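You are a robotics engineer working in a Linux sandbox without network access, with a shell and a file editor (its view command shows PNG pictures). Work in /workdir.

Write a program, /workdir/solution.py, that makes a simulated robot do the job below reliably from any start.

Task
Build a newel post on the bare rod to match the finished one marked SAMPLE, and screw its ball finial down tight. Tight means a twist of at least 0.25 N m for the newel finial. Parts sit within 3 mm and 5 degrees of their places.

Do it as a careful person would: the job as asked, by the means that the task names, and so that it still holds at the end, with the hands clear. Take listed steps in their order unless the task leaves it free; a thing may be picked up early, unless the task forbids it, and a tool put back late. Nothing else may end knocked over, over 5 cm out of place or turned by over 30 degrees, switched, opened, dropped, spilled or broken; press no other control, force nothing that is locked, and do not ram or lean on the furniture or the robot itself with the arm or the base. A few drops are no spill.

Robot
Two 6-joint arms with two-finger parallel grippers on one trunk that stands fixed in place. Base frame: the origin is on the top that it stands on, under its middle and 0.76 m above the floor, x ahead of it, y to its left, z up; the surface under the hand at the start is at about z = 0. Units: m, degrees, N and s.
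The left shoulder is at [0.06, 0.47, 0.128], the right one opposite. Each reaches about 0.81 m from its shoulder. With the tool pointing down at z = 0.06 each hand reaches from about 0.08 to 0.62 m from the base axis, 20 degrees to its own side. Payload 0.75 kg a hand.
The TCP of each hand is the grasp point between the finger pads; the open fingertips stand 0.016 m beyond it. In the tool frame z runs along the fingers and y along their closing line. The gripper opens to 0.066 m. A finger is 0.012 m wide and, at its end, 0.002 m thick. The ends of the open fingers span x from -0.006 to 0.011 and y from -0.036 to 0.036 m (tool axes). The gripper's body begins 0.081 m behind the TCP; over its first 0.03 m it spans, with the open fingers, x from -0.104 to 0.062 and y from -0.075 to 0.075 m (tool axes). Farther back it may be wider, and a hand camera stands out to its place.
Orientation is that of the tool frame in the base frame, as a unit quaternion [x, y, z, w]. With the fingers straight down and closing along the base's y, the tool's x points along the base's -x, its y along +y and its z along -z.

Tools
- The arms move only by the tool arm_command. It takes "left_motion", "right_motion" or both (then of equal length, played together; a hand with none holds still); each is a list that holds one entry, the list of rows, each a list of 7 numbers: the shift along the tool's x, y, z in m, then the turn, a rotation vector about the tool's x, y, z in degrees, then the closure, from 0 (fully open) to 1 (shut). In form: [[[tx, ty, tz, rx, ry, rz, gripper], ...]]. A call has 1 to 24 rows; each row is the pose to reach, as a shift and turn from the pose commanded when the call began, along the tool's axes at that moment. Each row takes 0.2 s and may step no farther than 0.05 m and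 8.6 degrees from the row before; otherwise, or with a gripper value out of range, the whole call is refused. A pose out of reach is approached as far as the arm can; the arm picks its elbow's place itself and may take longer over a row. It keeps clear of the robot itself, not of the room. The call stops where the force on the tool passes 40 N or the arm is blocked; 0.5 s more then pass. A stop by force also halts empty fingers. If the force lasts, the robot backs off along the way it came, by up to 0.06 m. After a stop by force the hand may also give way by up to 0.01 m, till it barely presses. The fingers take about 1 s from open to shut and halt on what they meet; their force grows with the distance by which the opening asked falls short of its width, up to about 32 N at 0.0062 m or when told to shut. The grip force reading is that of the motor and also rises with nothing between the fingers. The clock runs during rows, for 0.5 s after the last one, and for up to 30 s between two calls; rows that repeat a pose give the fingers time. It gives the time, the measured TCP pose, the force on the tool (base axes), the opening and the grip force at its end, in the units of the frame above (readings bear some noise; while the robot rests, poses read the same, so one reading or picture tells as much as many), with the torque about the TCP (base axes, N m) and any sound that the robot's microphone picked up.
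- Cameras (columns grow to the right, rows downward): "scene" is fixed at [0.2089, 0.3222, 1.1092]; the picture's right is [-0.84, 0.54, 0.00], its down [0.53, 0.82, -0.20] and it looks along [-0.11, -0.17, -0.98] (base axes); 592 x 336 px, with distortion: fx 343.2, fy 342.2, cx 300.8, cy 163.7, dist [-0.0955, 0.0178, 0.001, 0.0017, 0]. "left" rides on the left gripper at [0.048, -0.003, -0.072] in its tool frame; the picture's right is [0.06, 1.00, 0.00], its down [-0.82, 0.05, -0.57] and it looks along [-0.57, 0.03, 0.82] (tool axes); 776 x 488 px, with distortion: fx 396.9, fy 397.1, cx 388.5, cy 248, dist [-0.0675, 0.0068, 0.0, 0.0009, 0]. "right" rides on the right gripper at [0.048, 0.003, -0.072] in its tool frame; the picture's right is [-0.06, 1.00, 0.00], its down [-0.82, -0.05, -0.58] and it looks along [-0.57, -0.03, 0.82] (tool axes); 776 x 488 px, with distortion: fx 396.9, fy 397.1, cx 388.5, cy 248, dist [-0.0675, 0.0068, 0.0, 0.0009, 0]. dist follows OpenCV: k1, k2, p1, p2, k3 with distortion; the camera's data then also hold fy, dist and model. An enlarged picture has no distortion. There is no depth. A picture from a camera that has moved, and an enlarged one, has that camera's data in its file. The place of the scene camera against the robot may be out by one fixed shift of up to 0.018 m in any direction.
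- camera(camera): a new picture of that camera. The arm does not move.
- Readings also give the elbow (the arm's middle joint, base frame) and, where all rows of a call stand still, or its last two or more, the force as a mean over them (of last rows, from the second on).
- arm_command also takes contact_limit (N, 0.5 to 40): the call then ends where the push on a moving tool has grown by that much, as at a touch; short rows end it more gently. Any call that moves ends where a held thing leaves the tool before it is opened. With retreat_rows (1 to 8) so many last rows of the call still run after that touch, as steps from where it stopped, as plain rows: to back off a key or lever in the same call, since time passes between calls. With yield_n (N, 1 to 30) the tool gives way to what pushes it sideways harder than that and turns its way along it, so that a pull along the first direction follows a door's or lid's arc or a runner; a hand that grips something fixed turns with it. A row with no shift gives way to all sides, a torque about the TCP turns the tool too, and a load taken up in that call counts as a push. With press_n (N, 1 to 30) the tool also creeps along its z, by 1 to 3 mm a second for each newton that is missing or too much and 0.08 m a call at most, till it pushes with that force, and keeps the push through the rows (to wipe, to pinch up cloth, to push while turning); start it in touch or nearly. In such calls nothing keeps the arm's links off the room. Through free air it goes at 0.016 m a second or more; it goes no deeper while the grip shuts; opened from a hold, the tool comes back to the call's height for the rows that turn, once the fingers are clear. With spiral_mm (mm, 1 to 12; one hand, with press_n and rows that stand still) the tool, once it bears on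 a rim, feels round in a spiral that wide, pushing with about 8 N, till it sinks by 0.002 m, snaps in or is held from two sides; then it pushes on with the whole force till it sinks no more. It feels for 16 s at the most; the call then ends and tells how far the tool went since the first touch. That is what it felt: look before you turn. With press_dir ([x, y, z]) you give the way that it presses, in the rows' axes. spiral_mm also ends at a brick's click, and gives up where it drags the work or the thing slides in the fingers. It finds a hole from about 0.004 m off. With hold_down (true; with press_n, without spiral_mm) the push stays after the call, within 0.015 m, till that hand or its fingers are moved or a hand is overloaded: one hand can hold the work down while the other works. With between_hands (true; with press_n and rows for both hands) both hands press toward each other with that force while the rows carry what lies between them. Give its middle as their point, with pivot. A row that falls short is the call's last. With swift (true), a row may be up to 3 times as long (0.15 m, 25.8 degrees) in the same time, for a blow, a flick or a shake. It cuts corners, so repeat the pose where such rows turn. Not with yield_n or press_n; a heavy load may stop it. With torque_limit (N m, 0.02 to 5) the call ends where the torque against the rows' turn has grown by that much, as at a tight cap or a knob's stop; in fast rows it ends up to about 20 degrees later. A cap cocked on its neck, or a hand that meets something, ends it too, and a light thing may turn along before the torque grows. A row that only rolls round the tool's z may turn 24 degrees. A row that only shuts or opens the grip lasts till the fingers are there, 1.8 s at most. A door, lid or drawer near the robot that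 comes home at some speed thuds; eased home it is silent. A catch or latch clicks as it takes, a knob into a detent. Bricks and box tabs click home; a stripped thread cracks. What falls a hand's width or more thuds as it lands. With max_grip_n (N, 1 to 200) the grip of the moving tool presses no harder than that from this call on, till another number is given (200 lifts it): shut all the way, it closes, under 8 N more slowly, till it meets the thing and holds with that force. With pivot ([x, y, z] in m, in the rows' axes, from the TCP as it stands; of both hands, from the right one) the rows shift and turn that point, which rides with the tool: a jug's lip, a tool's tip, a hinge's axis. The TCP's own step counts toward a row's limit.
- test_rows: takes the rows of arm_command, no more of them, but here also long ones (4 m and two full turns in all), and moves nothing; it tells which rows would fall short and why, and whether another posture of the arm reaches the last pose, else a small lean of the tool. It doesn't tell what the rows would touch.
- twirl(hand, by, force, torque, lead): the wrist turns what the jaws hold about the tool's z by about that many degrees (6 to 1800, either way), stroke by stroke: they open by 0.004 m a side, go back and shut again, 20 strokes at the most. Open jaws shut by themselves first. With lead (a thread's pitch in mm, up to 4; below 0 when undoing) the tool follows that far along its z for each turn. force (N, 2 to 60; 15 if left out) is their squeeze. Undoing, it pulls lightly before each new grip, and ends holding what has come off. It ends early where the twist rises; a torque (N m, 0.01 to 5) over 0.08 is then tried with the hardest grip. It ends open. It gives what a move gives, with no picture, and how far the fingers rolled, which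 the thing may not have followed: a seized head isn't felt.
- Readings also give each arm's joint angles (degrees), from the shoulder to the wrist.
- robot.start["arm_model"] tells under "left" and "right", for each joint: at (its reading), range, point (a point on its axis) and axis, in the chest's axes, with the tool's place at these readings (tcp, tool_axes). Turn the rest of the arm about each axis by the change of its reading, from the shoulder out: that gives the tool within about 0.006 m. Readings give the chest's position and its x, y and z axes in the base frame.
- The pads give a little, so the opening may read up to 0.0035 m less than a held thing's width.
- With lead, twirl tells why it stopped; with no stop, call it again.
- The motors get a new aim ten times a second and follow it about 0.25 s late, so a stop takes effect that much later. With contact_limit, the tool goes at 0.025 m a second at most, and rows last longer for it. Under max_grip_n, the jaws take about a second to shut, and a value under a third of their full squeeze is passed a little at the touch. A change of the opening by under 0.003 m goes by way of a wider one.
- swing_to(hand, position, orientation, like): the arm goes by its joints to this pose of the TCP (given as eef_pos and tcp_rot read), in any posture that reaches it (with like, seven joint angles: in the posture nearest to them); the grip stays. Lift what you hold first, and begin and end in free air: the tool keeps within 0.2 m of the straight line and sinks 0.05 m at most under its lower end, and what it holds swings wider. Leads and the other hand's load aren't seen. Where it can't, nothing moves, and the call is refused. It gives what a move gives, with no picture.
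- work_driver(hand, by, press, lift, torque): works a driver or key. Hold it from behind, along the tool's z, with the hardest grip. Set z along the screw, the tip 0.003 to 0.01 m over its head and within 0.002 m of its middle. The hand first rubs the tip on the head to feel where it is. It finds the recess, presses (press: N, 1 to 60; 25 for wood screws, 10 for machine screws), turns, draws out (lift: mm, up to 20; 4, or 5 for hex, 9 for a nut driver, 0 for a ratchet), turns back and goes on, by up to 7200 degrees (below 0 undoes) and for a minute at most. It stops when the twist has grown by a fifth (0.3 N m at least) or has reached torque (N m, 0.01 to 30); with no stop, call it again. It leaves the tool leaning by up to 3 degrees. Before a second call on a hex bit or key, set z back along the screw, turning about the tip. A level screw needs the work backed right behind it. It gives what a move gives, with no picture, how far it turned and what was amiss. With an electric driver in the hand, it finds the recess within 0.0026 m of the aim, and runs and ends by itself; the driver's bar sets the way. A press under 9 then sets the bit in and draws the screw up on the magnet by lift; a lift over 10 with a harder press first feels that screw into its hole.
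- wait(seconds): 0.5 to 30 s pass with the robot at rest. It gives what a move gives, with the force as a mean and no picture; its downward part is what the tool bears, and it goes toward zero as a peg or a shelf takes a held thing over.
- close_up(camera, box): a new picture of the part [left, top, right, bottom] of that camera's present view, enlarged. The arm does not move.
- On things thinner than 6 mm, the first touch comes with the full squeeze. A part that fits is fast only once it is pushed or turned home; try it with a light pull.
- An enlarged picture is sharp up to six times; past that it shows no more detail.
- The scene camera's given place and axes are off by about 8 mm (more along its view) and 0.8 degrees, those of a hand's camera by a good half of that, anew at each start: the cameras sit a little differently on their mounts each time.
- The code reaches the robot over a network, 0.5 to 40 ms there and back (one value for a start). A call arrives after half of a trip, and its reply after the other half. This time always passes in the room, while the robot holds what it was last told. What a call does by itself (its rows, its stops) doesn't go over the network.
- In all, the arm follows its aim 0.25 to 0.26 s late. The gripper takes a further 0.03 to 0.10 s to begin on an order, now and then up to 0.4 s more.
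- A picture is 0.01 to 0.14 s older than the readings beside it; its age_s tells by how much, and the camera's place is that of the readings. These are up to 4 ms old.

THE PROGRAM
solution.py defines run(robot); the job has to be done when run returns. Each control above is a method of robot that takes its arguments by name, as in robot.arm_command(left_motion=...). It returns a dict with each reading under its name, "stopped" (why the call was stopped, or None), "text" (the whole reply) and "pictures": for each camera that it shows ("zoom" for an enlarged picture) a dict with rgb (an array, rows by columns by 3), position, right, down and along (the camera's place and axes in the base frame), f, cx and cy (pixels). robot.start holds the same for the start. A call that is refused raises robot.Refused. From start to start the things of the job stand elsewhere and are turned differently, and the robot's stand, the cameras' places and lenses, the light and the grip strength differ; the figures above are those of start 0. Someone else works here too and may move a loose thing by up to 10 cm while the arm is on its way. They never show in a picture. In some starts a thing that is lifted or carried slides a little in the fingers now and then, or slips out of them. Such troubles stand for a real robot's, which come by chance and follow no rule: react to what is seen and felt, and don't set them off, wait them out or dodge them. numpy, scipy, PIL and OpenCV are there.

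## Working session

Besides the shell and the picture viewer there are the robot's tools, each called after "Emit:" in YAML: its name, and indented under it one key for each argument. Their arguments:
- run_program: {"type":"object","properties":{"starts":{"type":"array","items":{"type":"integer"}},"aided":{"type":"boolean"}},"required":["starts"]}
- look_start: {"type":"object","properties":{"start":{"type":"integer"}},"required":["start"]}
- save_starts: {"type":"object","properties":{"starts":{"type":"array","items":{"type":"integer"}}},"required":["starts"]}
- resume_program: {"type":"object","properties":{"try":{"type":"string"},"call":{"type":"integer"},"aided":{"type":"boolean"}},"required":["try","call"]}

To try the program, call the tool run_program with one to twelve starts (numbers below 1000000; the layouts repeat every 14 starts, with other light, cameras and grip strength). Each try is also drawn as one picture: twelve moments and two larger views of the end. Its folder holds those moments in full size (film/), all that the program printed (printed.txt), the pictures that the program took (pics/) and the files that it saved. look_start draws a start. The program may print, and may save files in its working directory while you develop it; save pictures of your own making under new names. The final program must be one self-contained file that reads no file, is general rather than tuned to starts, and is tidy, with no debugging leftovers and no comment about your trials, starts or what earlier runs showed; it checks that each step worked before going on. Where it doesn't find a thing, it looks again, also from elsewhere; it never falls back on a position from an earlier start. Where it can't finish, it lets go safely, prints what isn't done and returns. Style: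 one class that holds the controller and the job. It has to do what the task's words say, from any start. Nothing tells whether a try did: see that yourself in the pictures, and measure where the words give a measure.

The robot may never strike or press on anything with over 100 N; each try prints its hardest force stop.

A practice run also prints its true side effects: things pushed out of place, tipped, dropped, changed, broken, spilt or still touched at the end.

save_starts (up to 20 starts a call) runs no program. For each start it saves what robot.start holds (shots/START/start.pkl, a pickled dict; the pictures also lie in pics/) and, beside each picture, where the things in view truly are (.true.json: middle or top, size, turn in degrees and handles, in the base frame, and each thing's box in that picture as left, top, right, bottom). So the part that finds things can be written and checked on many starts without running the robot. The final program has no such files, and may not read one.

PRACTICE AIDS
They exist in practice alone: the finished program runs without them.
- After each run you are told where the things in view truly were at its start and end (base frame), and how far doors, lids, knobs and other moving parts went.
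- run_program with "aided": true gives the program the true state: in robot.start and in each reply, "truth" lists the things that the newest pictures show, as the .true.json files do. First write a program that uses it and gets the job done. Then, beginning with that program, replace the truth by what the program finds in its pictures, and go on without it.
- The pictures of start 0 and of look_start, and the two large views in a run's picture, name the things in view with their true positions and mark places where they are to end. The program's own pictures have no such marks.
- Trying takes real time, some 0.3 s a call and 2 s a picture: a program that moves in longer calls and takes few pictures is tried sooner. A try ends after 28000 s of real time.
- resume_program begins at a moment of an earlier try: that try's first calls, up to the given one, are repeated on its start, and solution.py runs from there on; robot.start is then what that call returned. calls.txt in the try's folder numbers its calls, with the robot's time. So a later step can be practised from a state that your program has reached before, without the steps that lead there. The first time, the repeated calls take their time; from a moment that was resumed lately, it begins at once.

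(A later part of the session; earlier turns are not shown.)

```bash
cd /workdir && cat src/b_vision.py | sed -n 1,330p
```

```text
# ---------------------------------------------------------------- vision

def make_view(picture, position=None, axes=None, rgb=None):
    """A picture with its lens and the camera's pose; `blind` marks what the robot itself hides."""
    if axes is None:
        position = np.array(picture["position"], float)
        axes = np.stack([picture["right"], picture["down"], picture["along"]], 1)
        axes = Rotation.from_matrix(axes).as_matrix()
    if rgb is None:
        rgb = np.asarray(picture["rgb"], np.float32)
        rgb = rgb * np.float32(BRIGHTNESS / max(np.percentile(rgb, 70), 20))
    smooth = cv2.GaussianBlur(rgb, (0, 0), 0.9)
    return SimpleNamespace(
        rgb=rgb, position=position, axes=axes, blind=np.zeros(rgb.shape[:2], np.uint8), heeded=1, fields={},
        focal=np.array([picture["f"], picture.get("fy", picture["f"])]),
        centre=np.array([picture["cx"], picture["cy"]]),
        dist=np.array(picture.get("dist", np.zeros(5)), float),
        gradient=[cv2.Sobel(smooth, -1, *order, ksize=3) / 8 for order in ((1, 0), (0, 1))])


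def coarser(view, scale):
    """The view with fewer pixels, in which soft edges are crisper."""
    rgb, colours, blind = (cv2.resize(image, None, fx=scale, fy=scale, interpolation=cv2.INTER_AREA)
                           for image in (view.rgb, view.colours, view.blind))
    (f, fy), (cx, cy) = scale * view.focal, scale * (view.centre + 0.5) - 0.5
    small = make_view({"f": f, "fy": fy, "cx": cx, "cy": cy, "dist": view.dist}, view.position, view.axes, rgb)
    small.colours, small.blind = colours, blind
    return small


def colour_gains(view):
    """The gains that take a camera's colour cast out, from a view that shows mostly the bench."""
    pixels = view.rgb[::4, ::4].reshape(-1, 3) + 1
    light = pixels.mean(1)
    unclipped = pixels.max(1) < 0.97 * pixels.max()
    lit = pixels[unclipped & (light >= np.median(light[unclipped]))]
    return np.float32(BENCH_TINT / np.median(lit / lit.mean(1, keepdims=True), axis=0))


def true_colours(view, gains):
    """A view's picture without its camera's colour cast. What dazzles the camera stays white."""
    return np.minimum(view.rgb * gains, view.rgb.max() * gains.min())


def ignore_backdrop(view, backdrop):
    """Heed only those edges of a view that lie where it differs from an earlier one of the same scene."""
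    now, before = (cv2.GaussianBlur(picture.rgb, (0, 0), 1.5) + 5 for picture in (view, backdrop))
    change = np.abs(now - np.median(now / before, axis=(0, 1)) * before).max(2)
    slope = np.hypot(*backdrop.gradient).max(2)
    changed = (change > 5 + cv2.dilate(slope, np.ones((5, 5)))).astype(np.uint8)
    changed = cv2.dilate(cv2.morphologyEx(changed, cv2.MORPH_OPEN, np.ones((3, 3))), np.ones((11, 11)))
    view.heeded, view.fields = changed[..., None], {}
    view.gradient = [gradient * view.heeded for gradient in view.gradient]


def project(view, points):
    """The pixels at which a view shows these points."""
    local = (points - view.position) @ view.axes
    flat = np.clip(local[..., :2] / np.maximum(local[..., 2:], 1e-4), -1.6, 1.6)
    x, y = flat[..., 0], flat[..., 1]
    k1, k2, p1, p2 = view.dist[:4]
    r2 = x * x + y * y
    scale = 1 + k1 * r2 + k2 * r2 * r2
    bent = np.stack([x * scale + 2 * p1 * x * y + p2 * (r2 + 2 * x * x),
                     y * scale + p1 * (r2 + 2 * y * y) + 2 * p2 * x * y], -1)
    return bent * view.focal + view.centre


def sample(image, pixels, outside=0):
    """The image's values at an array of pixel positions."""
    flat = pixels.reshape(-1, 2).astype(np.float32)
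    padded = np.vstack([flat, np.zeros((1024 - len(flat) % 1024, 2), np.float32)]).reshape(-1, 1024, 2)
    values = cv2.remap(image, padded, None, cv2.INTER_LINEAR, borderValue=[outside] * 4)
    return values.reshape(-1, *image.shape[2:])[:len(flat)].reshape(*pixels.shape[:-1], *image.shape[2:])


def is_visible(view, pixels):
    return sample(view.blind, pixels, outside=1) == 0


def mask_post(view, foot, stack):
    """Mark the part of a view that the parts on a rod hide."""
    rims = np.vstack([circle_edges(foot + height * UP, POST_RADIUS, 12) for height in (0, top_of(stack))])
    cv2.fillConvexPoly(view.blind, cv2.convexHull(project(view, rims[:, :3]).astype(np.int32)), 1)


def brassiness(rgb):
    """1 for the deep yellow of brass, 0 for steel and wood."""
    red, green, blue = np.moveaxis(rgb, -1, 0)
    return np.clip(((np.minimum(red, 1.3 * green) - blue) / (red + green + blue + 30) - 0.21) / 0.06, 0, 1)


def edge_field(rgb, blur):
    """The picture's edges as vectors of length up to 1, whatever their contrast.

    A vector points at twice the angle of the edge's normal, so that it doesn't matter which
    side of the edge is the brighter.
    """
    def doubled_slope(width):
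        smooth = cv2.GaussianBlur(rgb, (0, 0), width)
        slope = (cv2.Sobel(smooth, -1, 1, 0, ksize=3) + 1j * cv2.Sobel(smooth, -1, 0, 1, ksize=3)) / 8
        return (slope * slope).sum(2)

    sharp, soft = doubled_slope(blur), doubled_slope(3 * blur)
    nearby = cv2.dilate(np.abs(sharp), np.ones((2 * int(blur + 0.8) + 1,) * 2))
    field = sharp / (0.8 * nearby + 2 * np.abs(soft) + 20 / blur**2)
    return np.dstack([field.real, field.imag]).astype(np.float32)


def level_grid(centre, half, step, height):
    """A square of points round the centre, at this height."""
    ticks = np.arange(-half, half + step / 2, step)
    x, y = np.meshgrid(centre[0] + ticks, centre[1] + ticks)
    return np.dstack([x, y, np.full_like(x, height)])


def circle_edges(centre, radius, count):
    """Points and tangents of a level circle."""
    angle = (np.arange(count) + 0.5) * 2 * np.pi / count
    out = np.stack([np.cos(angle), np.sin(angle), 0 * angle], 1)
    return np.hstack([np.asarray(centre) + radius * out, np.cross(UP, out)])


def line_edges(start, end, count):
    start, end = np.asarray(start, float), np.asarray(end, float)
    points = start + (np.arange(count)[:, None] + 0.5) / count * (end - start)
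    return np.hstack([points, np.tile(unit(end - start), (count, 1))])


def plate_edges():
    corners = np.array([[1, 1], [-1, 1], [-1, -1], [1, -1], [1, 1]])
    sides = [line_edges([*a, PLATE_TOP], [*b, PLATE_TOP], 20)
             for a, b in zip(PLATE_HALF * corners, PLATE_HALF * corners[1:])]
    bolts = [circle_edges([*c, PLATE_TOP], BOLT_RADIUS, 16) for c in BOLT_OFFSET * corners[:4]]
    return np.vstack(sides + bolts)


def rod_edges(camera, bare_from):
    """The flanks and the tip of the rod, as seen from a camera placed in the plate's axes, and their weights.

    The flanks count for less the more the camera looks along them.
    """
    distance = np.hypot(*camera[:2])
    spread = np.degrees(np.arccos(min(ROD_RADIUS / distance, 1)))
    feet = [ROD_RADIUS * heading(bearing(camera) + side * spread) for side in (-1, 1)]
    count = int(min(6 + 120 * (ROD_TOP - bare_from), 1 + 400 * distance))
    flanks = [line_edges(foot + (bare_from + 0.003) * UP, foot + (ROD_TOP - 0.001) * UP, count) for foot in feet]
    weights = np.r_[np.full(2 * count, 0.5 / max(count, 15)), np.full(24, 1 / 24)]
    return np.vstack(flanks + [circle_edges(ROD_TOP * UP, ROD_TIP_RADIUS, 24)]), weights


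def part_edges(part, camera, spacing=0.003):
    """The silhouette and the crisp circles that a camera sees of a part, all in the part's axes."""
    outline = np.vstack([[0, part.outline[0, 1]], part.outline, [0, part.height]])
    runs = np.diff(outline, axis=0)
    normals = unit(runs[:, ::-1] * [1, -1])
    distance, toward = np.hypot(*camera[:2]), bearing(camera)
    least = 0.013 / np.linalg.norm(camera - part.height * UP)
    edges = [circle_edges(height * UP, radius, int(max(6.3 * radius, least) / spacing))
             for radius, height in part.circles]
    for (radius, height), run, (out, up), before, ahead in zip(outline[1:], runs[1:], normals[1:], normals, runs):
        if (ahead[0] * run[1] - ahead[1] * run[0] > 0
                and all(np.hypot(radius - r, height - z) > 0.001 for r, z in part.circles)):
            corner = circle_edges(height * UP, radius, int(6.3 * radius / spacing))
            sight = np.stack([corner[:, :2] @ camera[:2] / radius - radius, 0 * corner[:, 0] + camera[2] - height], 1)
            edges.append(corner[(sight @ before) * (sight @ [out, up]) < 0])
        grazing = (radius * out - (camera[2] - height) * up) / (distance * out + 1e-9)
        if abs(grazing) < 1:
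            for side in (-1, 1):
                flank = heading(toward + side * np.degrees(np.arccos(grazing)))
                start = radius * flank + height * UP
                edges.append(line_edges(start, start + run[0] * flank + run[1] * UP, round(np.hypot(*run) / spacing)))
    return unhidden(np.vstack(edges), part, camera)


def unhidden(edges, part, camera):
    """The edges that the part doesn't hide from the camera."""
    rays = edges[:, None, :3] + np.geomspace(0.001, 0.25, 24)[:, None] * unit(camera - edges[:, None, :3])
    solid = np.interp(rays[..., 2], part.outline[:, 1], part.outline[:, 0], left=0, right=0) - 0.0003
    return edges[np.all(np.linalg.norm(rays[..., :2], axis=2) > solid, axis=1)]


def finger_edges(opening):
    outlines = [FINGER_OUTLINE * [1, side, 1] + [0, side * opening / 2, 0] for side in (-1, 1)]
    return np.vstack([line_edges(a, b, 14) for outline in outlines for a, b in zip(outline, outline[1:])])


def placed(edges, position, axes):
    """Edges, as rows of a point and a tangent, taken from a thing's own axes to its place."""
    return np.hstack([edges[:, :3] @ axes.T + position, edges[:, 3:] @ axes.T])


def edge_pixels(view, edges):
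    """Where the edges lie in the picture, and their normals there."""
    pixels = project(view, edges[:, :3])
    along = unit(project(view, edges[:, :3] + 1e-4 * edges[:, 3:]) - pixels)
    return pixels, along[:, ::-1] * [1, -1]


def match_edges(view, pixels, normals, reach):
    """The offset along each normal to the best edge within reach, and whether there is one."""
    offsets = np.arange(-reach - 3, reach + 3.01, 0.25)
    probes = pixels[:, None] + offsets[:, None] * normals[:, None]
    probes = probes + np.multiply.outer([-1.3, 0, 1.3], normals[:, None, ::-1] * [1, -1])
    dx, dy = (sample(gradient, probes).mean(0) for gradient in view.gradient)
    nx, ny = normals[:, None, :1], normals[:, None, 1:]
    across = np.linalg.norm(dx * nx + dy * ny, axis=2)
    aligned = across > 1.5 * np.linalg.norm(dy * nx - dx * ny, axis=2)
    centre = across[:, 12:-12]
    peak = (centre >= across[:, 11:-13]) & (centre > across[:, 13:-11]) & aligned[:, 12:-12]
    crispness = centre - (across[:, :-24] + across[:, 24:]) / 3
    offsets = offsets[12:-12]
    worth = peak * np.sqrt(np.clip(crispness - 1, 0, 20)) * np.exp(-(offsets / reach) ** 2)
    return offsets[worth.argmax(1)], worth.max(1) > 0


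def fit_pose(view, model, position, axes, position_doubt, angle_doubt, reaches=(6, 4, 3, 2, 2), pivot=None):
    """Move a model until its edges lie on the picture's. The doubts say how far it may go.

    The model is a function of the camera's place in the model's axes. The result's `support`
    is the share of the visible edges that the picture confirms.
    """
    pivot = np.zeros(3) if pivot is None else pivot
    doubt = np.r_[np.broadcast_to(position_doubt, 3), np.broadcast_to(angle_doubt, 3)]

    def pose(x):
        moved = from_rotvec(x[3:] * doubt[3:]) @ axes
        return position + x[:3] * doubt[:3] + (axes - moved) @ pivot, moved

    def misfit(x):
        origin, moved = pose(x)
        error = ((project(view, points @ moved.T + origin) - targets) * normals).sum(1)
        soft = np.sign(error) * np.sqrt(np.log1p((error / scale) ** 2)) * scale
        return np.r_[soft / 1.2, x]

    x = np.zeros(6)
    for reach in reaches:
        origin, moved = pose(x)
        edges = model((view.position - origin) @ moved)
        pixels, normals = edge_pixels(view, placed(edges, origin, moved))
        visible = is_visible(view, pixels)
        offsets, found = match_edges(view, pixels, normals, reach)
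        found &= visible
        points, normals, scale = edges[found, :3], normals[found], reach / 3
        targets = pixels[found] + offsets[found, None] * normals
        x = least_squares(misfit, x, max_nfev=12).x
    origin, moved = pose(x)
    confirmed = found & (np.abs(offsets) < 1.3)
    return SimpleNamespace(position=origin, axes=moved, edges=edges, confirmed=confirmed, visible=visible,
                           support=confirmed.sum() / max(visible.sum(), 0.4 * len(visible)))


def best_fit(fits):
    return max(fits, key=lambda fit: fit.support)


def edge_agreement(view, edges, points, blur=1.5):
    """How well the picture bears out each edge, from -1 to 1, if it is moved to these points."""
    if blur not in view.fields:
        view.fields[blur] = edge_field(view.rgb, blur) * (view.blind == 0)[..., None] * view.heeded
    _, normals = edge_pixels(view, edges)
    wanted = (normals[:, 0] + 1j * normals[:, 1]) ** 2
    found = sample(view.fields[blur], project(view, points))
    return found[..., 0] * wanted.real + found[..., 1] * wanted.imag


def best_shift(view, edges, shifts, blur=1.5):
    """Of these shifts of the edges, the one that suits the picture best, with its score."""
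    scores = edge_agreement(view, edges, edges[:, :3] + shifts[:, None], blur).mean(1)
    return shifts[scores.argmax()], scores.max()


def fit_part(view, part, position, search, depth):
    """Fit a standing part to a view, within `search` sideways and `depth` up or down."""
    def shifted(start, half, step, blur):
        count = 2 * int(half / step) + 1
        edges = placed(part_edges(part, view.position - start, 0.004), start, np.eye(3))
        shifts = box_points((-half, half), (-half, half), (0, 0), (count, count, 1))
        shift, score = best_shift(view, edges, shifts, blur)
        return score, start + shift

    sight = position + part.grip * UP - view.position
    pixel = np.linalg.norm(sight) / view.focal[0]
    if search > 20 * pixel:
        position = shifted(position, search, 3 * pixel, 3.0)[1]
    swell = depth * part.radius / np.linalg.norm(sight) / pixel
    rises = np.linspace(-depth, depth, 2 * int(np.ceil(swell / 2)) + 1)
    guesses = [shifted(position + rise * sight / sight[2], min(search, 20 * pixel), 1.5 * pixel, 1.5) for rise in rises]
    return best_fit(fit_pose(view, lambda camera: part_edges(part, camera), start, np.eye(3),
                             (0.003, 0.003, 0.002), (0.3, 0.3, 0.01), (3, 2, 2))
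                    for _, start in sorted(guesses, key=lambda guess: -guess[0])[:3])


def on_floor(view, part, position, floor):
    """Where a part would stand on a floor of this height, with its crown at the same place in the picture."""
    sight = position + part.crown * UP - view.position
    return position + (floor - position[2]) * sight / sight[2]


def board_or_bench(fit_on):
    """A part's fit on the board or, if the picture clearly says so, on the bench."""
    board, bench = fit_on(BOARD_TOP), fit_on(0)
    return bench if bench.support > board.support + 0.1 else board


def fit_standing(view, part, guess, search):
    return board_or_bench(lambda floor: fit_part(view, part, on_floor(view, part, guess, floor), search, 0.003))


def fit_lying(view, part, spot, search, azimuths):
    """Fit a part that lies on its side, with its foot toward one of the azimuths.

    The result's `position` is the spot under its waist, and its `support` counts the foot as much as the rest.
    """
    pixel = 0.0006
    view = coarser(view, min(np.linalg.norm(spot + part.radius * UP - view.position) / view.focal[0] / pixel, 1))
    if search > 0.01 and not part.circles:
        places = level_grid(spot, search, 0.001, spot[2]).reshape(-1, 3)
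        spot, search = places[glint(view, part, places).argmax()], 0.005
    ribs = [(np.interp(height, part.outline[:, 1], part.outline[:, 0]), height) for height in part.ribs]
    ribbed = turned_part(part.outline, ribs + part.circles if part.topple < 90 else ribs, part.grip)
    shifts = level_grid([0, 0], search, 1.5 * pixel, 0).reshape(-1, 3)

    def guess(floor, axes):
        foot = resting_foot(part, on_floor(view, part, spot, floor), axes)
        edges = placed(part_edges(ribbed, (view.position - foot) @ axes), foot, axes)
        shift, score = best_shift(view, edges, shifts, 1.0)
        return score, foot + shift, axes

    def refined(foot, axes):
```

Emit:
run_program:
  starts: [501,502,503,504,505,506,507,508,509,510,511,512]

```text
start 501: the program ran to its end; ended at 677 s after 465 calls; force stops 0; side effects: none; picture: runs/054_start501/film.png
truly, at the start (base frame, m): newel foot plate middle [0.143, -0.031, 0.118], turned -89.0 degrees; newel foot cover middle [0.094, 0.112, 0.026], turned -90.0 degrees; newel tube middle [0.165, 0.271, 0.043], turned -90.0 degrees; newel collar middle [0.035, 0.272, 0.023], turned -90.0 degrees; newel urn middle [0.165, 0.186, 0.045], turned -90.0 degrees; newel bead middle [0.083, 0.207, 0.038], turned -90.0 degrees; newel neck ring middle [0.019, 0.152, 0.023], turned -90.0 degrees; newel finial middle [0.174, 0.101, 0.045], turned -90.0 degrees; gear wheel middle [0.512, -0.521, 0.04], turned -90.0 degrees; cement flake middle [0.394, -0.38, 0.002], turned 29.0 degrees; cement flake middle [0.458, -0.39, 0.002], turned 71.0 degrees; cement flake middle [0.448, -0.354, 0.002], turned 48.0 degrees; cement flake middle [0.482, -0.376, 0.002], turned -57.0 degrees; cement flake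 middle [0.487, -0.335, 0.002], turned 35.0 degrees; wire end middle [0.461, -0.314, 0.001], turned -47.0 degrees; cement flake middle [0.426, -0.3, 0.002], turned 13.0 degrees
truly, at the end (base frame, m): 
truly, parts that move: pliers handle turns from 0 (shut) to 32 (open) degrees: 0 at the start, 0 to 0 on the way, 0 at the end
The post is built, and its finial is screwed down with 0.48 N m.

start 502: the program ran to its end; ended at 700 s after 474 calls; force stops 0; side effects: none; picture: runs/054_start502/film.png
truly, at the start (base frame, m): newel foot plate middle [0.136, -0.019, 0.118], turned -93.0 degrees; newel foot cover middle [0.087, 0.124, 0.026], turned -88.0 degrees; newel tube middle [0.152, 0.286, 0.043], turned -88.0 degrees; newel collar middle [0.022, 0.282, 0.023], turned -88.0 degrees; newel urn middle [0.155, 0.201, 0.045], turned -88.0 degrees; newel bead middle [0.072, 0.219, 0.038], turned -88.0 degrees; newel neck ring middle [0.011, 0.162, 0.023], turned -88.0 degrees; newel finial middle [0.167, 0.116, 0.045], turned -88.0 degrees; gear wheel middle [0.512, -0.521, 0.04], turned -90.0 degrees; cement flake middle [0.394, -0.38, 0.002], turned 29.0 degrees; cement flake middle [0.458, -0.39, 0.002], turned 71.0 degrees; cement flake middle [0.448, -0.354, 0.002], turned 48.0 degrees; cement flake middle [0.482, -0.376, 0.002], turned -57.0 degrees; wire end middle [0.461, -0.314, 0.001], turned -47.0 degrees; cement flake middle [0.426, -0.3, 0.002], turned 13.0 degrees; rusty plate middle [0.296, -0.332, 0.002], turned -90.0 degrees
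truly, at the end (base frame, m): 
The post is built, and its finial is screwed down with 0.48 N m.

start 503: the program ran to its end; ended at 679 s after 460 calls; force stops 0; side effects: none; picture: runs/054_start503/film.png
truly, at the start (base frame, m): newel foot plate middle [0.147, -0.018, 0.118], turned -86.0 degrees; newel foot cover middle [0.078, 0.131, 0.026], turned -89.0 degrees; newel tube middle [0.145, 0.292, 0.043], turned -89.0 degrees; newel collar middle [0.015, 0.29, 0.023], turned -89.0 degrees; newel urn middle [0.147, 0.207, 0.045], turned -89.0 degrees; newel bead middle [0.065, 0.225, 0.038], turned -89.0 degrees; newel neck ring middle [0.003, 0.169, 0.023], turned -89.0 degrees; newel finial middle [0.159, 0.122, 0.045], turned -89.0 degrees; gear wheel middle [0.512, -0.521, 0.04], turned -90.0 degrees; cement flake middle [0.394, -0.38, 0.002], turned 29.0 degrees; cement flake middle [0.458, -0.39, 0.002], turned 71.0 degrees; gate clamp middle [0.374, 0.335, 0.026], turned -6.0 degrees; clamp nut middle [0.34, 0.317, 0.03], turned -6.0 degrees; cement flake middle [0.448, -0.354, 0.002], turned 48.0 degrees; cement flake middle [0.482, -0.376, 0.002], turned -57.0 degrees; glass clip middle [0.381, 0.454, 0.01], turned -35.0 degrees
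truly, at the end (base frame, m): 
The post is built, and its finial is screwed down with 0.43 N m.

start 504: the program ran to its end; ended at 669 s after 463 calls; force stops 0; side effects: none; picture: runs/054_start504/film.png
truly, at the start (base frame, m): newel foot plate middle [0.146, -0.022, 0.118], turned -89.0 degrees; newel foot cover middle [0.087, 0.12, 0.026], turned -90.0 degrees; newel tube middle [0.156, 0.28, 0.043], turned -90.0 degrees; newel collar middle [0.026, 0.279, 0.023], turned -90.0 degrees; newel urn middle [0.157, 0.195, 0.045], turned -90.0 degrees; newel bead middle [0.074, 0.214, 0.038], turned -90.0 degrees; newel neck ring middle [0.012, 0.159, 0.023], turned -90.0 degrees; newel finial middle [0.167, 0.11, 0.045], turned -90.0 degrees; gear wheel middle [0.512, -0.521, 0.04], turned -90.0 degrees; cement flake middle [0.394, -0.38, 0.002], turned 29.0 degrees; cement flake middle [0.458, -0.39, 0.002], turned 71.0 degrees; cement flake middle [0.448, -0.354, 0.002], turned 48.0 degrees; cement flake middle [0.482, -0.376, 0.002], turned -57.0 degrees; cement flake middle [0.487, -0.335, 0.002], turned 35.0 degrees; wire end middle [0.461, -0.314, 0.001], turned -47.0 degrees; cement flake middle [0.426, -0.3, 0.002], turned 13.0 degrees
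truly, at the end (base frame, m): 
The post is built, and its finial is screwed down with 0.51 N m.

start 505: the program ran to its end; ended at 723 s after 497 calls; force stops 0; side effects: none; picture: runs/054_start505/film.png
truly, at the start (base frame, m): newel foot plate middle [0.139, -0.016, 0.118], turned -84.0 degrees; newel foot cover middle [0.09, 0.125, 0.026], turned -90.0 degrees; newel tube middle [0.16, 0.285, 0.043], turned -90.0 degrees; newel collar middle [0.03, 0.285, 0.023], turned -90.0 degrees; newel urn middle [0.16, 0.2, 0.045], turned -90.0 degrees; newel bead middle [0.078, 0.22, 0.038], turned -90.0 degrees; newel neck ring middle [0.015, 0.165, 0.023], turned -90.0 degrees; newel finial middle [0.17, 0.115, 0.045], turned -90.0 degrees; gear wheel middle [0.512, -0.521, 0.04], turned -90.0 degrees; cement flake middle [0.394, -0.38, 0.002], turned 29.0 degrees; cement flake middle [0.458, -0.39, 0.002], turned 71.0 degrees; cement flake middle [0.448, -0.354, 0.002], turned 48.0 degrees; cement flake middle [0.487, -0.335, 0.002], turned 35.0 degrees; wire end middle [0.461, -0.314, 0.001], turned -47.0 degrees; cement flake middle [0.426, -0.3, 0.002], turned 13.0 degrees; rusty plate middle [0.296, -0.332, 0.002], turned -90.0 degrees
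truly, at the end (base frame, m): 
truly, parts that move: pliers handle turns from 0 (shut) to 32 (open) degrees: 0 at the start, 0 to 0 on the way, 0 at the end
Setback: the bead isn't where it was.
Setback: the neck ring slipped out of the fingers.
The post is built, and its finial is screwed down with 0.46 N m.

start 506: the program ran to its end; ended at 702 s after 476 calls; force stops 0; side effects: none; picture: runs/054_start506/film.png
truly, at the start (base frame, m): newel foot plate middle [0.133, -0.022, 0.118], turned -90.0 degrees; newel foot cover middle [0.081, 0.135, 0.026], turned -88.0 degrees; newel tube middle [0.147, 0.296, 0.043], turned -88.0 degrees; newel collar middle [0.017, 0.293, 0.023], turned -88.0 degrees; newel urn middle [0.149, 0.211, 0.045], turned -88.0 degrees; newel bead middle [0.067, 0.229, 0.038], turned -88.0 degrees; newel neck ring middle [0.005, 0.173, 0.023], turned -88.0 degrees; newel finial middle [0.161, 0.127, 0.045], turned -88.0 degrees; gear wheel middle [0.512, -0.521, 0.04], turned -90.0 degrees; cement flake middle [0.394, -0.38, 0.002], turned 29.0 degrees; cement flake middle [0.458, -0.39, 0.002], turned 71.0 degrees; cement flake middle [0.448, -0.354, 0.002], turned 48.0 degrees; cement flake middle [0.482, -0.376, 0.002], turned -57.0 degrees; wire end middle [0.461, -0.314, 0.001], turned -47.0 degrees; cement flake middle [0.426, -0.3, 0.002], turned 13.0 degrees; rusty plate middle [0.296, -0.332, 0.002], turned -90.0 degrees
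truly, at the end (base frame, m): 
truly, parts that move: pliers handle turns from 0 (shut) to 32 (open) degrees: 0 at the start, 0 to 0 on the way, 0 at the end
The post is built, and its finial is screwed down with 0.45 N m.

start 507: the program ran to its end; ended at 674 s after 446 calls; force stops 0; side effects: none; picture: runs/054_start507/film.png
truly, at the start (base frame, m): newel foot plate middle [0.139, -0.037, 0.118], turned -95.0 degrees; newel foot cover middle [0.09, 0.13, 0.026], turned -81.0 degrees; newel tube middle [0.133, 0.299, 0.043], turned -81.0 degrees; newel collar middle [0.005, 0.279, 0.023], turned -81.0 degrees; newel urn middle [0.147, 0.216, 0.045], turned -81.0 degrees; newel bead middle [0.063, 0.222, 0.038], turned -81.0 degrees; newel neck ring middle [0.01, 0.158, 0.023], turned -81.0 degrees; newel finial middle [0.171, 0.133, 0.045], turned -81.0 degrees; gear wheel middle [0.512, -0.521, 0.04], turned -90.0 degrees; cement flake middle [0.394, -0.38, 0.002], turned 29.0 degrees; cement flake middle [0.458, -0.39, 0.002], turned 71.0 degrees; cement flake middle [0.448, -0.354, 0.002], turned 48.0 degrees; cement flake middle [0.487, -0.335, 0.002], turned 35.0 degrees; wire end middle [0.461, -0.314, 0.001], turned -47.0 degrees; cement flake middle [0.426, -0.3, 0.002], turned 13.0 degrees; rusty plate middle [0.296, -0.332, 0.002], turned -90.0 degrees
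truly, at the end (base frame, m): 
truly, parts that move: pliers handle turns from 0 (shut) to 32 (open) degrees: 0 at the start, 0 to 0 on the way, 0 at the end
The post is built, and its finial is screwed down with 0.50 N m.

start 508: the program ran to its end; ended at 669 s after 448 calls; force stops 0; side effects: none; picture: runs/054_start508/film.png
truly, at the start (base frame, m): newel foot plate middle [0.132, -0.032, 0.118], turned -88.0 degrees; newel foot cover middle [0.095, 0.136, 0.026], turned -83.0 degrees; newel tube middle [0.143, 0.303, 0.043], turned -83.0 degrees; newel collar middle [0.014, 0.286, 0.023], turned -83.0 degrees; newel urn middle [0.154, 0.219, 0.045], turned -83.0 degrees; newel bead middle [0.07, 0.228, 0.038], turned -83.0 degrees; newel neck ring middle [0.015, 0.166, 0.023], turned -83.0 degrees; newel finial middle [0.175, 0.136, 0.045], turned -83.0 degrees; gear wheel middle [0.512, -0.521, 0.04], turned -90.0 degrees; cement flake middle [0.394, -0.38, 0.002], turned 29.0 degrees; cement flake middle [0.458, -0.39, 0.002], turned 71.0 degrees; cement flake middle [0.448, -0.354, 0.002], turned 48.0 degrees; cement flake middle [0.487, -0.335, 0.002], turned 35.0 degrees; wire end middle [0.461, -0.314, 0.001], turned -47.0 degrees; cement flake middle [0.426, -0.3, 0.002], turned 13.0 degrees; rusty plate middle [0.296, -0.332, 0.002], turned -90.0 degrees
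truly, at the end (base frame, m): 
truly, parts that move: pliers handle turns from 0 (shut) to 32 (open) degrees: 0 at the start, 0 to 0 on the way, 0 at the end
The post is built, and its finial is screwed down with 0.61 N m.

start 509: the program ran to its end; ended at 693 s after 470 calls; force stops 0; side effects: none; picture: runs/054_start509/film.png
truly, at the start (base frame, m): newel foot plate middle [0.156, -0.011, 0.118], turned -90.0 degrees; newel foot cover middle [0.09, 0.125, 0.026], turned -90.0 degrees; newel tube middle [0.16, 0.285, 0.043], turned -90.0 degrees; newel collar middle [0.03, 0.285, 0.023], turned -90.0 degrees; newel urn middle [0.16, 0.2, 0.045], turned -90.0 degrees; newel bead middle [0.078, 0.22, 0.038], turned -90.0 degrees; newel neck ring middle [0.015, 0.165, 0.023], turned -90.0 degrees; newel finial middle [0.17, 0.115, 0.045], turned -90.0 degrees; gear wheel middle [0.512, -0.521, 0.04], turned -90.0 degrees; cement flake middle [0.394, -0.38, 0.002], turned 29.0 degrees; cement flake middle [0.458, -0.39, 0.002], turned 71.0 degrees; cement flake middle [0.448, -0.354, 0.002], turned 48.0 degrees; cement flake middle [0.482, -0.376, 0.002], turned -57.0 degrees; wire end middle [0.461, -0.314, 0.001], turned -47.0 degrees; cement flake middle [0.426, -0.3, 0.002], turned 13.0 degrees; rusty plate middle [0.296, -0.332, 0.002], turned -90.0 degrees
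truly, at the end (base frame, m): 
The post is built, and its finial is screwed down with 0.50 N m.

start 510: the program ran to its end; ended at 853 s after 605 calls; force stops 0; side effects: none; picture: runs/054_start510/film.png
truly, at the start (base frame, m): newel foot plate middle [0.148, -0.023, 0.118], turned -98.0 degrees; newel foot cover middle [0.079, 0.126, 0.026], turned -91.0 degrees; newel tube middle [0.151, 0.285, 0.043], turned -91.0 degrees; newel collar middle [0.021, 0.287, 0.023], turned -91.0 degrees; newel urn middle [0.15, 0.2, 0.045], turned -91.0 degrees; newel bead middle [0.069, 0.221, 0.038], turned -91.0 degrees; newel neck ring middle [0.005, 0.167, 0.023], turned -91.0 degrees; newel finial middle [0.159, 0.115, 0.045], turned -91.0 degrees; gear wheel middle [0.512, -0.521, 0.04], turned -90.0 degrees; cement flake middle [0.394, -0.38, 0.002], turned 29.0 degrees; cement flake middle [0.458, -0.39, 0.002], turned 71.0 degrees; cement flake middle [0.448, -0.354, 0.002], turned 48.0 degrees; cement flake middle [0.482, -0.376, 0.002], turned -57.0 degrees; cement flake middle [0.487, -0.335, 0.002], turned 35.0 degrees; wire end middle [0.461, -0.314, 0.001], turned -47.0 degrees; cement flake middle [0.426, -0.3, 0.002], turned 13.0 degrees
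truly, at the end (base frame, m): 
The post is built, and its finial is screwed down with 0.51 N m.

start 511: the program ran to its end; ended at 708 s after 475 calls; force stops 0; side effects: none; picture: runs/054_start511/film.png
truly, at the start (base frame, m): newel foot plate middle [0.156, -0.025, 0.118], turned -99.0 degrees; newel foot cover middle [0.098, 0.123, 0.026], turned -89.0 degrees; newel tube middle [0.164, 0.285, 0.043], turned -89.0 degrees; newel collar middle [0.034, 0.282, 0.023], turned -89.0 degrees; newel urn middle [0.166, 0.2, 0.045], turned -89.0 degrees; newel bead middle [0.084, 0.218, 0.038], turned -89.0 degrees; newel neck ring middle [0.022, 0.161, 0.023], turned -89.0 degrees; newel finial middle [0.179, 0.115, 0.045], turned -89.0 degrees; gear wheel middle [0.512, -0.521, 0.04], turned -90.0 degrees; cement flake middle [0.394, -0.38, 0.002], turned 29.0 degrees; cement flake middle [0.458, -0.39, 0.002], turned 71.0 degrees; cement flake middle [0.448, -0.354, 0.002], turned 48.0 degrees; cement flake middle [0.482, -0.376, 0.002], turned -57.0 degrees; wire end middle [0.461, -0.314, 0.001], turned -47.0 degrees; cement flake middle [0.426, -0.3, 0.002], turned 13.0 degrees; rusty plate middle [0.296, -0.332, 0.002], turned -90.0 degrees
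truly, at the end (base frame, m): 
truly, parts that move: pliers handle turns from 0 (shut) to 32 (open) degrees: 0 at the start, 0 to 0 on the way, 0 at the end
Setback: the urn isn't where it was.
The post is built, and its finial is screwed down with 0.41 N m.

start 512: the program ran to its end; ended at 757 s after 511 calls; force stops 0; side effects: none; picture: runs/054_start512/film.png
truly, at the start (base frame, m): newel foot plate middle [0.133, -0.03, 0.118], turned -94.0 degrees; newel foot cover middle [0.077, 0.119, 0.026], turned -89.0 degrees; newel tube middle [0.144, 0.28, 0.043], turned -89.0 degrees; newel collar middle [0.014, 0.277, 0.023], turned -89.0 degrees; newel urn middle [0.146, 0.195, 0.045], turned -89.0 degrees; newel bead middle [0.063, 0.213, 0.038], turned -89.0 degrees; newel neck ring middle [0.001, 0.157, 0.023], turned -89.0 degrees; newel finial middle [0.157, 0.11, 0.045], turned -89.0 degrees; gear wheel middle [0.512, -0.521, 0.04], turned -90.0 degrees; cement flake middle [0.394, -0.38, 0.002], turned 29.0 degrees; cement flake middle [0.458, -0.39, 0.002], turned 71.0 degrees; cement flake middle [0.448, -0.354, 0.002], turned 48.0 degrees; cement flake middle [0.482, -0.376, 0.002], turned -57.0 degrees; wire end middle [0.461, -0.314, 0.001], turned -47.0 degrees; cement flake middle [0.426, -0.3, 0.002], turned 13.0 degrees; rusty plate middle [0.296, -0.332, 0.002], turned -90.0 degrees
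truly, at the end (base frame, m): 
Setback: the foot cover slipped out of the fingers.
Setback: the finial slipped out of the fingers.
The post is built, and its finial is screwed down with 0.46 N m.
```

```bash
cd /workdir && cp solution.py dev/final_054.py && mkdir -p dev/src_054 && cp src/*.py dev/src_054/ && cat dev/ends.py && python3 dev/ends.py 054; ls runs/054_start501 runs/054_start501/film
```

```text
# ends.py RUNPREFIX: last zoom picture and last film frame of each run
import sys,glob,cv2,numpy as np
ims=[]
for d in sorted(glob.glob('/workdir/runs/'+sys.argv[1]+'*')):
    z=sorted(glob.glob(d+'/pics/*zoom*.png'),key=lambda f:int(f.split('/')[-1].split('_')[0]))
    a=cv2.resize(cv2.imread(z[-1]),(200,200)) if z else np.zeros((200,200,3),np.uint8)
    f=cv2.imread(sorted(glob.glob(d+'/film/*'))[-1])
    b=cv2.resize(f[20:320,240:540],(200,200),interpolation=cv2.INTER_AREA)
    im=np.hstack([a,b]); cv2.putText(im,d.split('start')[-1],(3,16),0,.6,(0,255,255),2); ims.append(im)
while len(ims)%3: ims.append(ims[0]*0)
cv2.imwrite('/workdir/v.png',np.vstack([np.hstack(ims[i:i+3]) for i in range(0,len(ims),3)]))
runs/054_start501:
calls.txt
film
film.png
pics
printed.txt
solution.py

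runs/054_start501/film:
00_0s.png
01_27s.png
02_51s.png
03_97s.png
04_130s.png
05_165s.png
06_206s.png
07_255s.png
08_319s.png
09_441s.png
10_551s.png
11_677s.png
```

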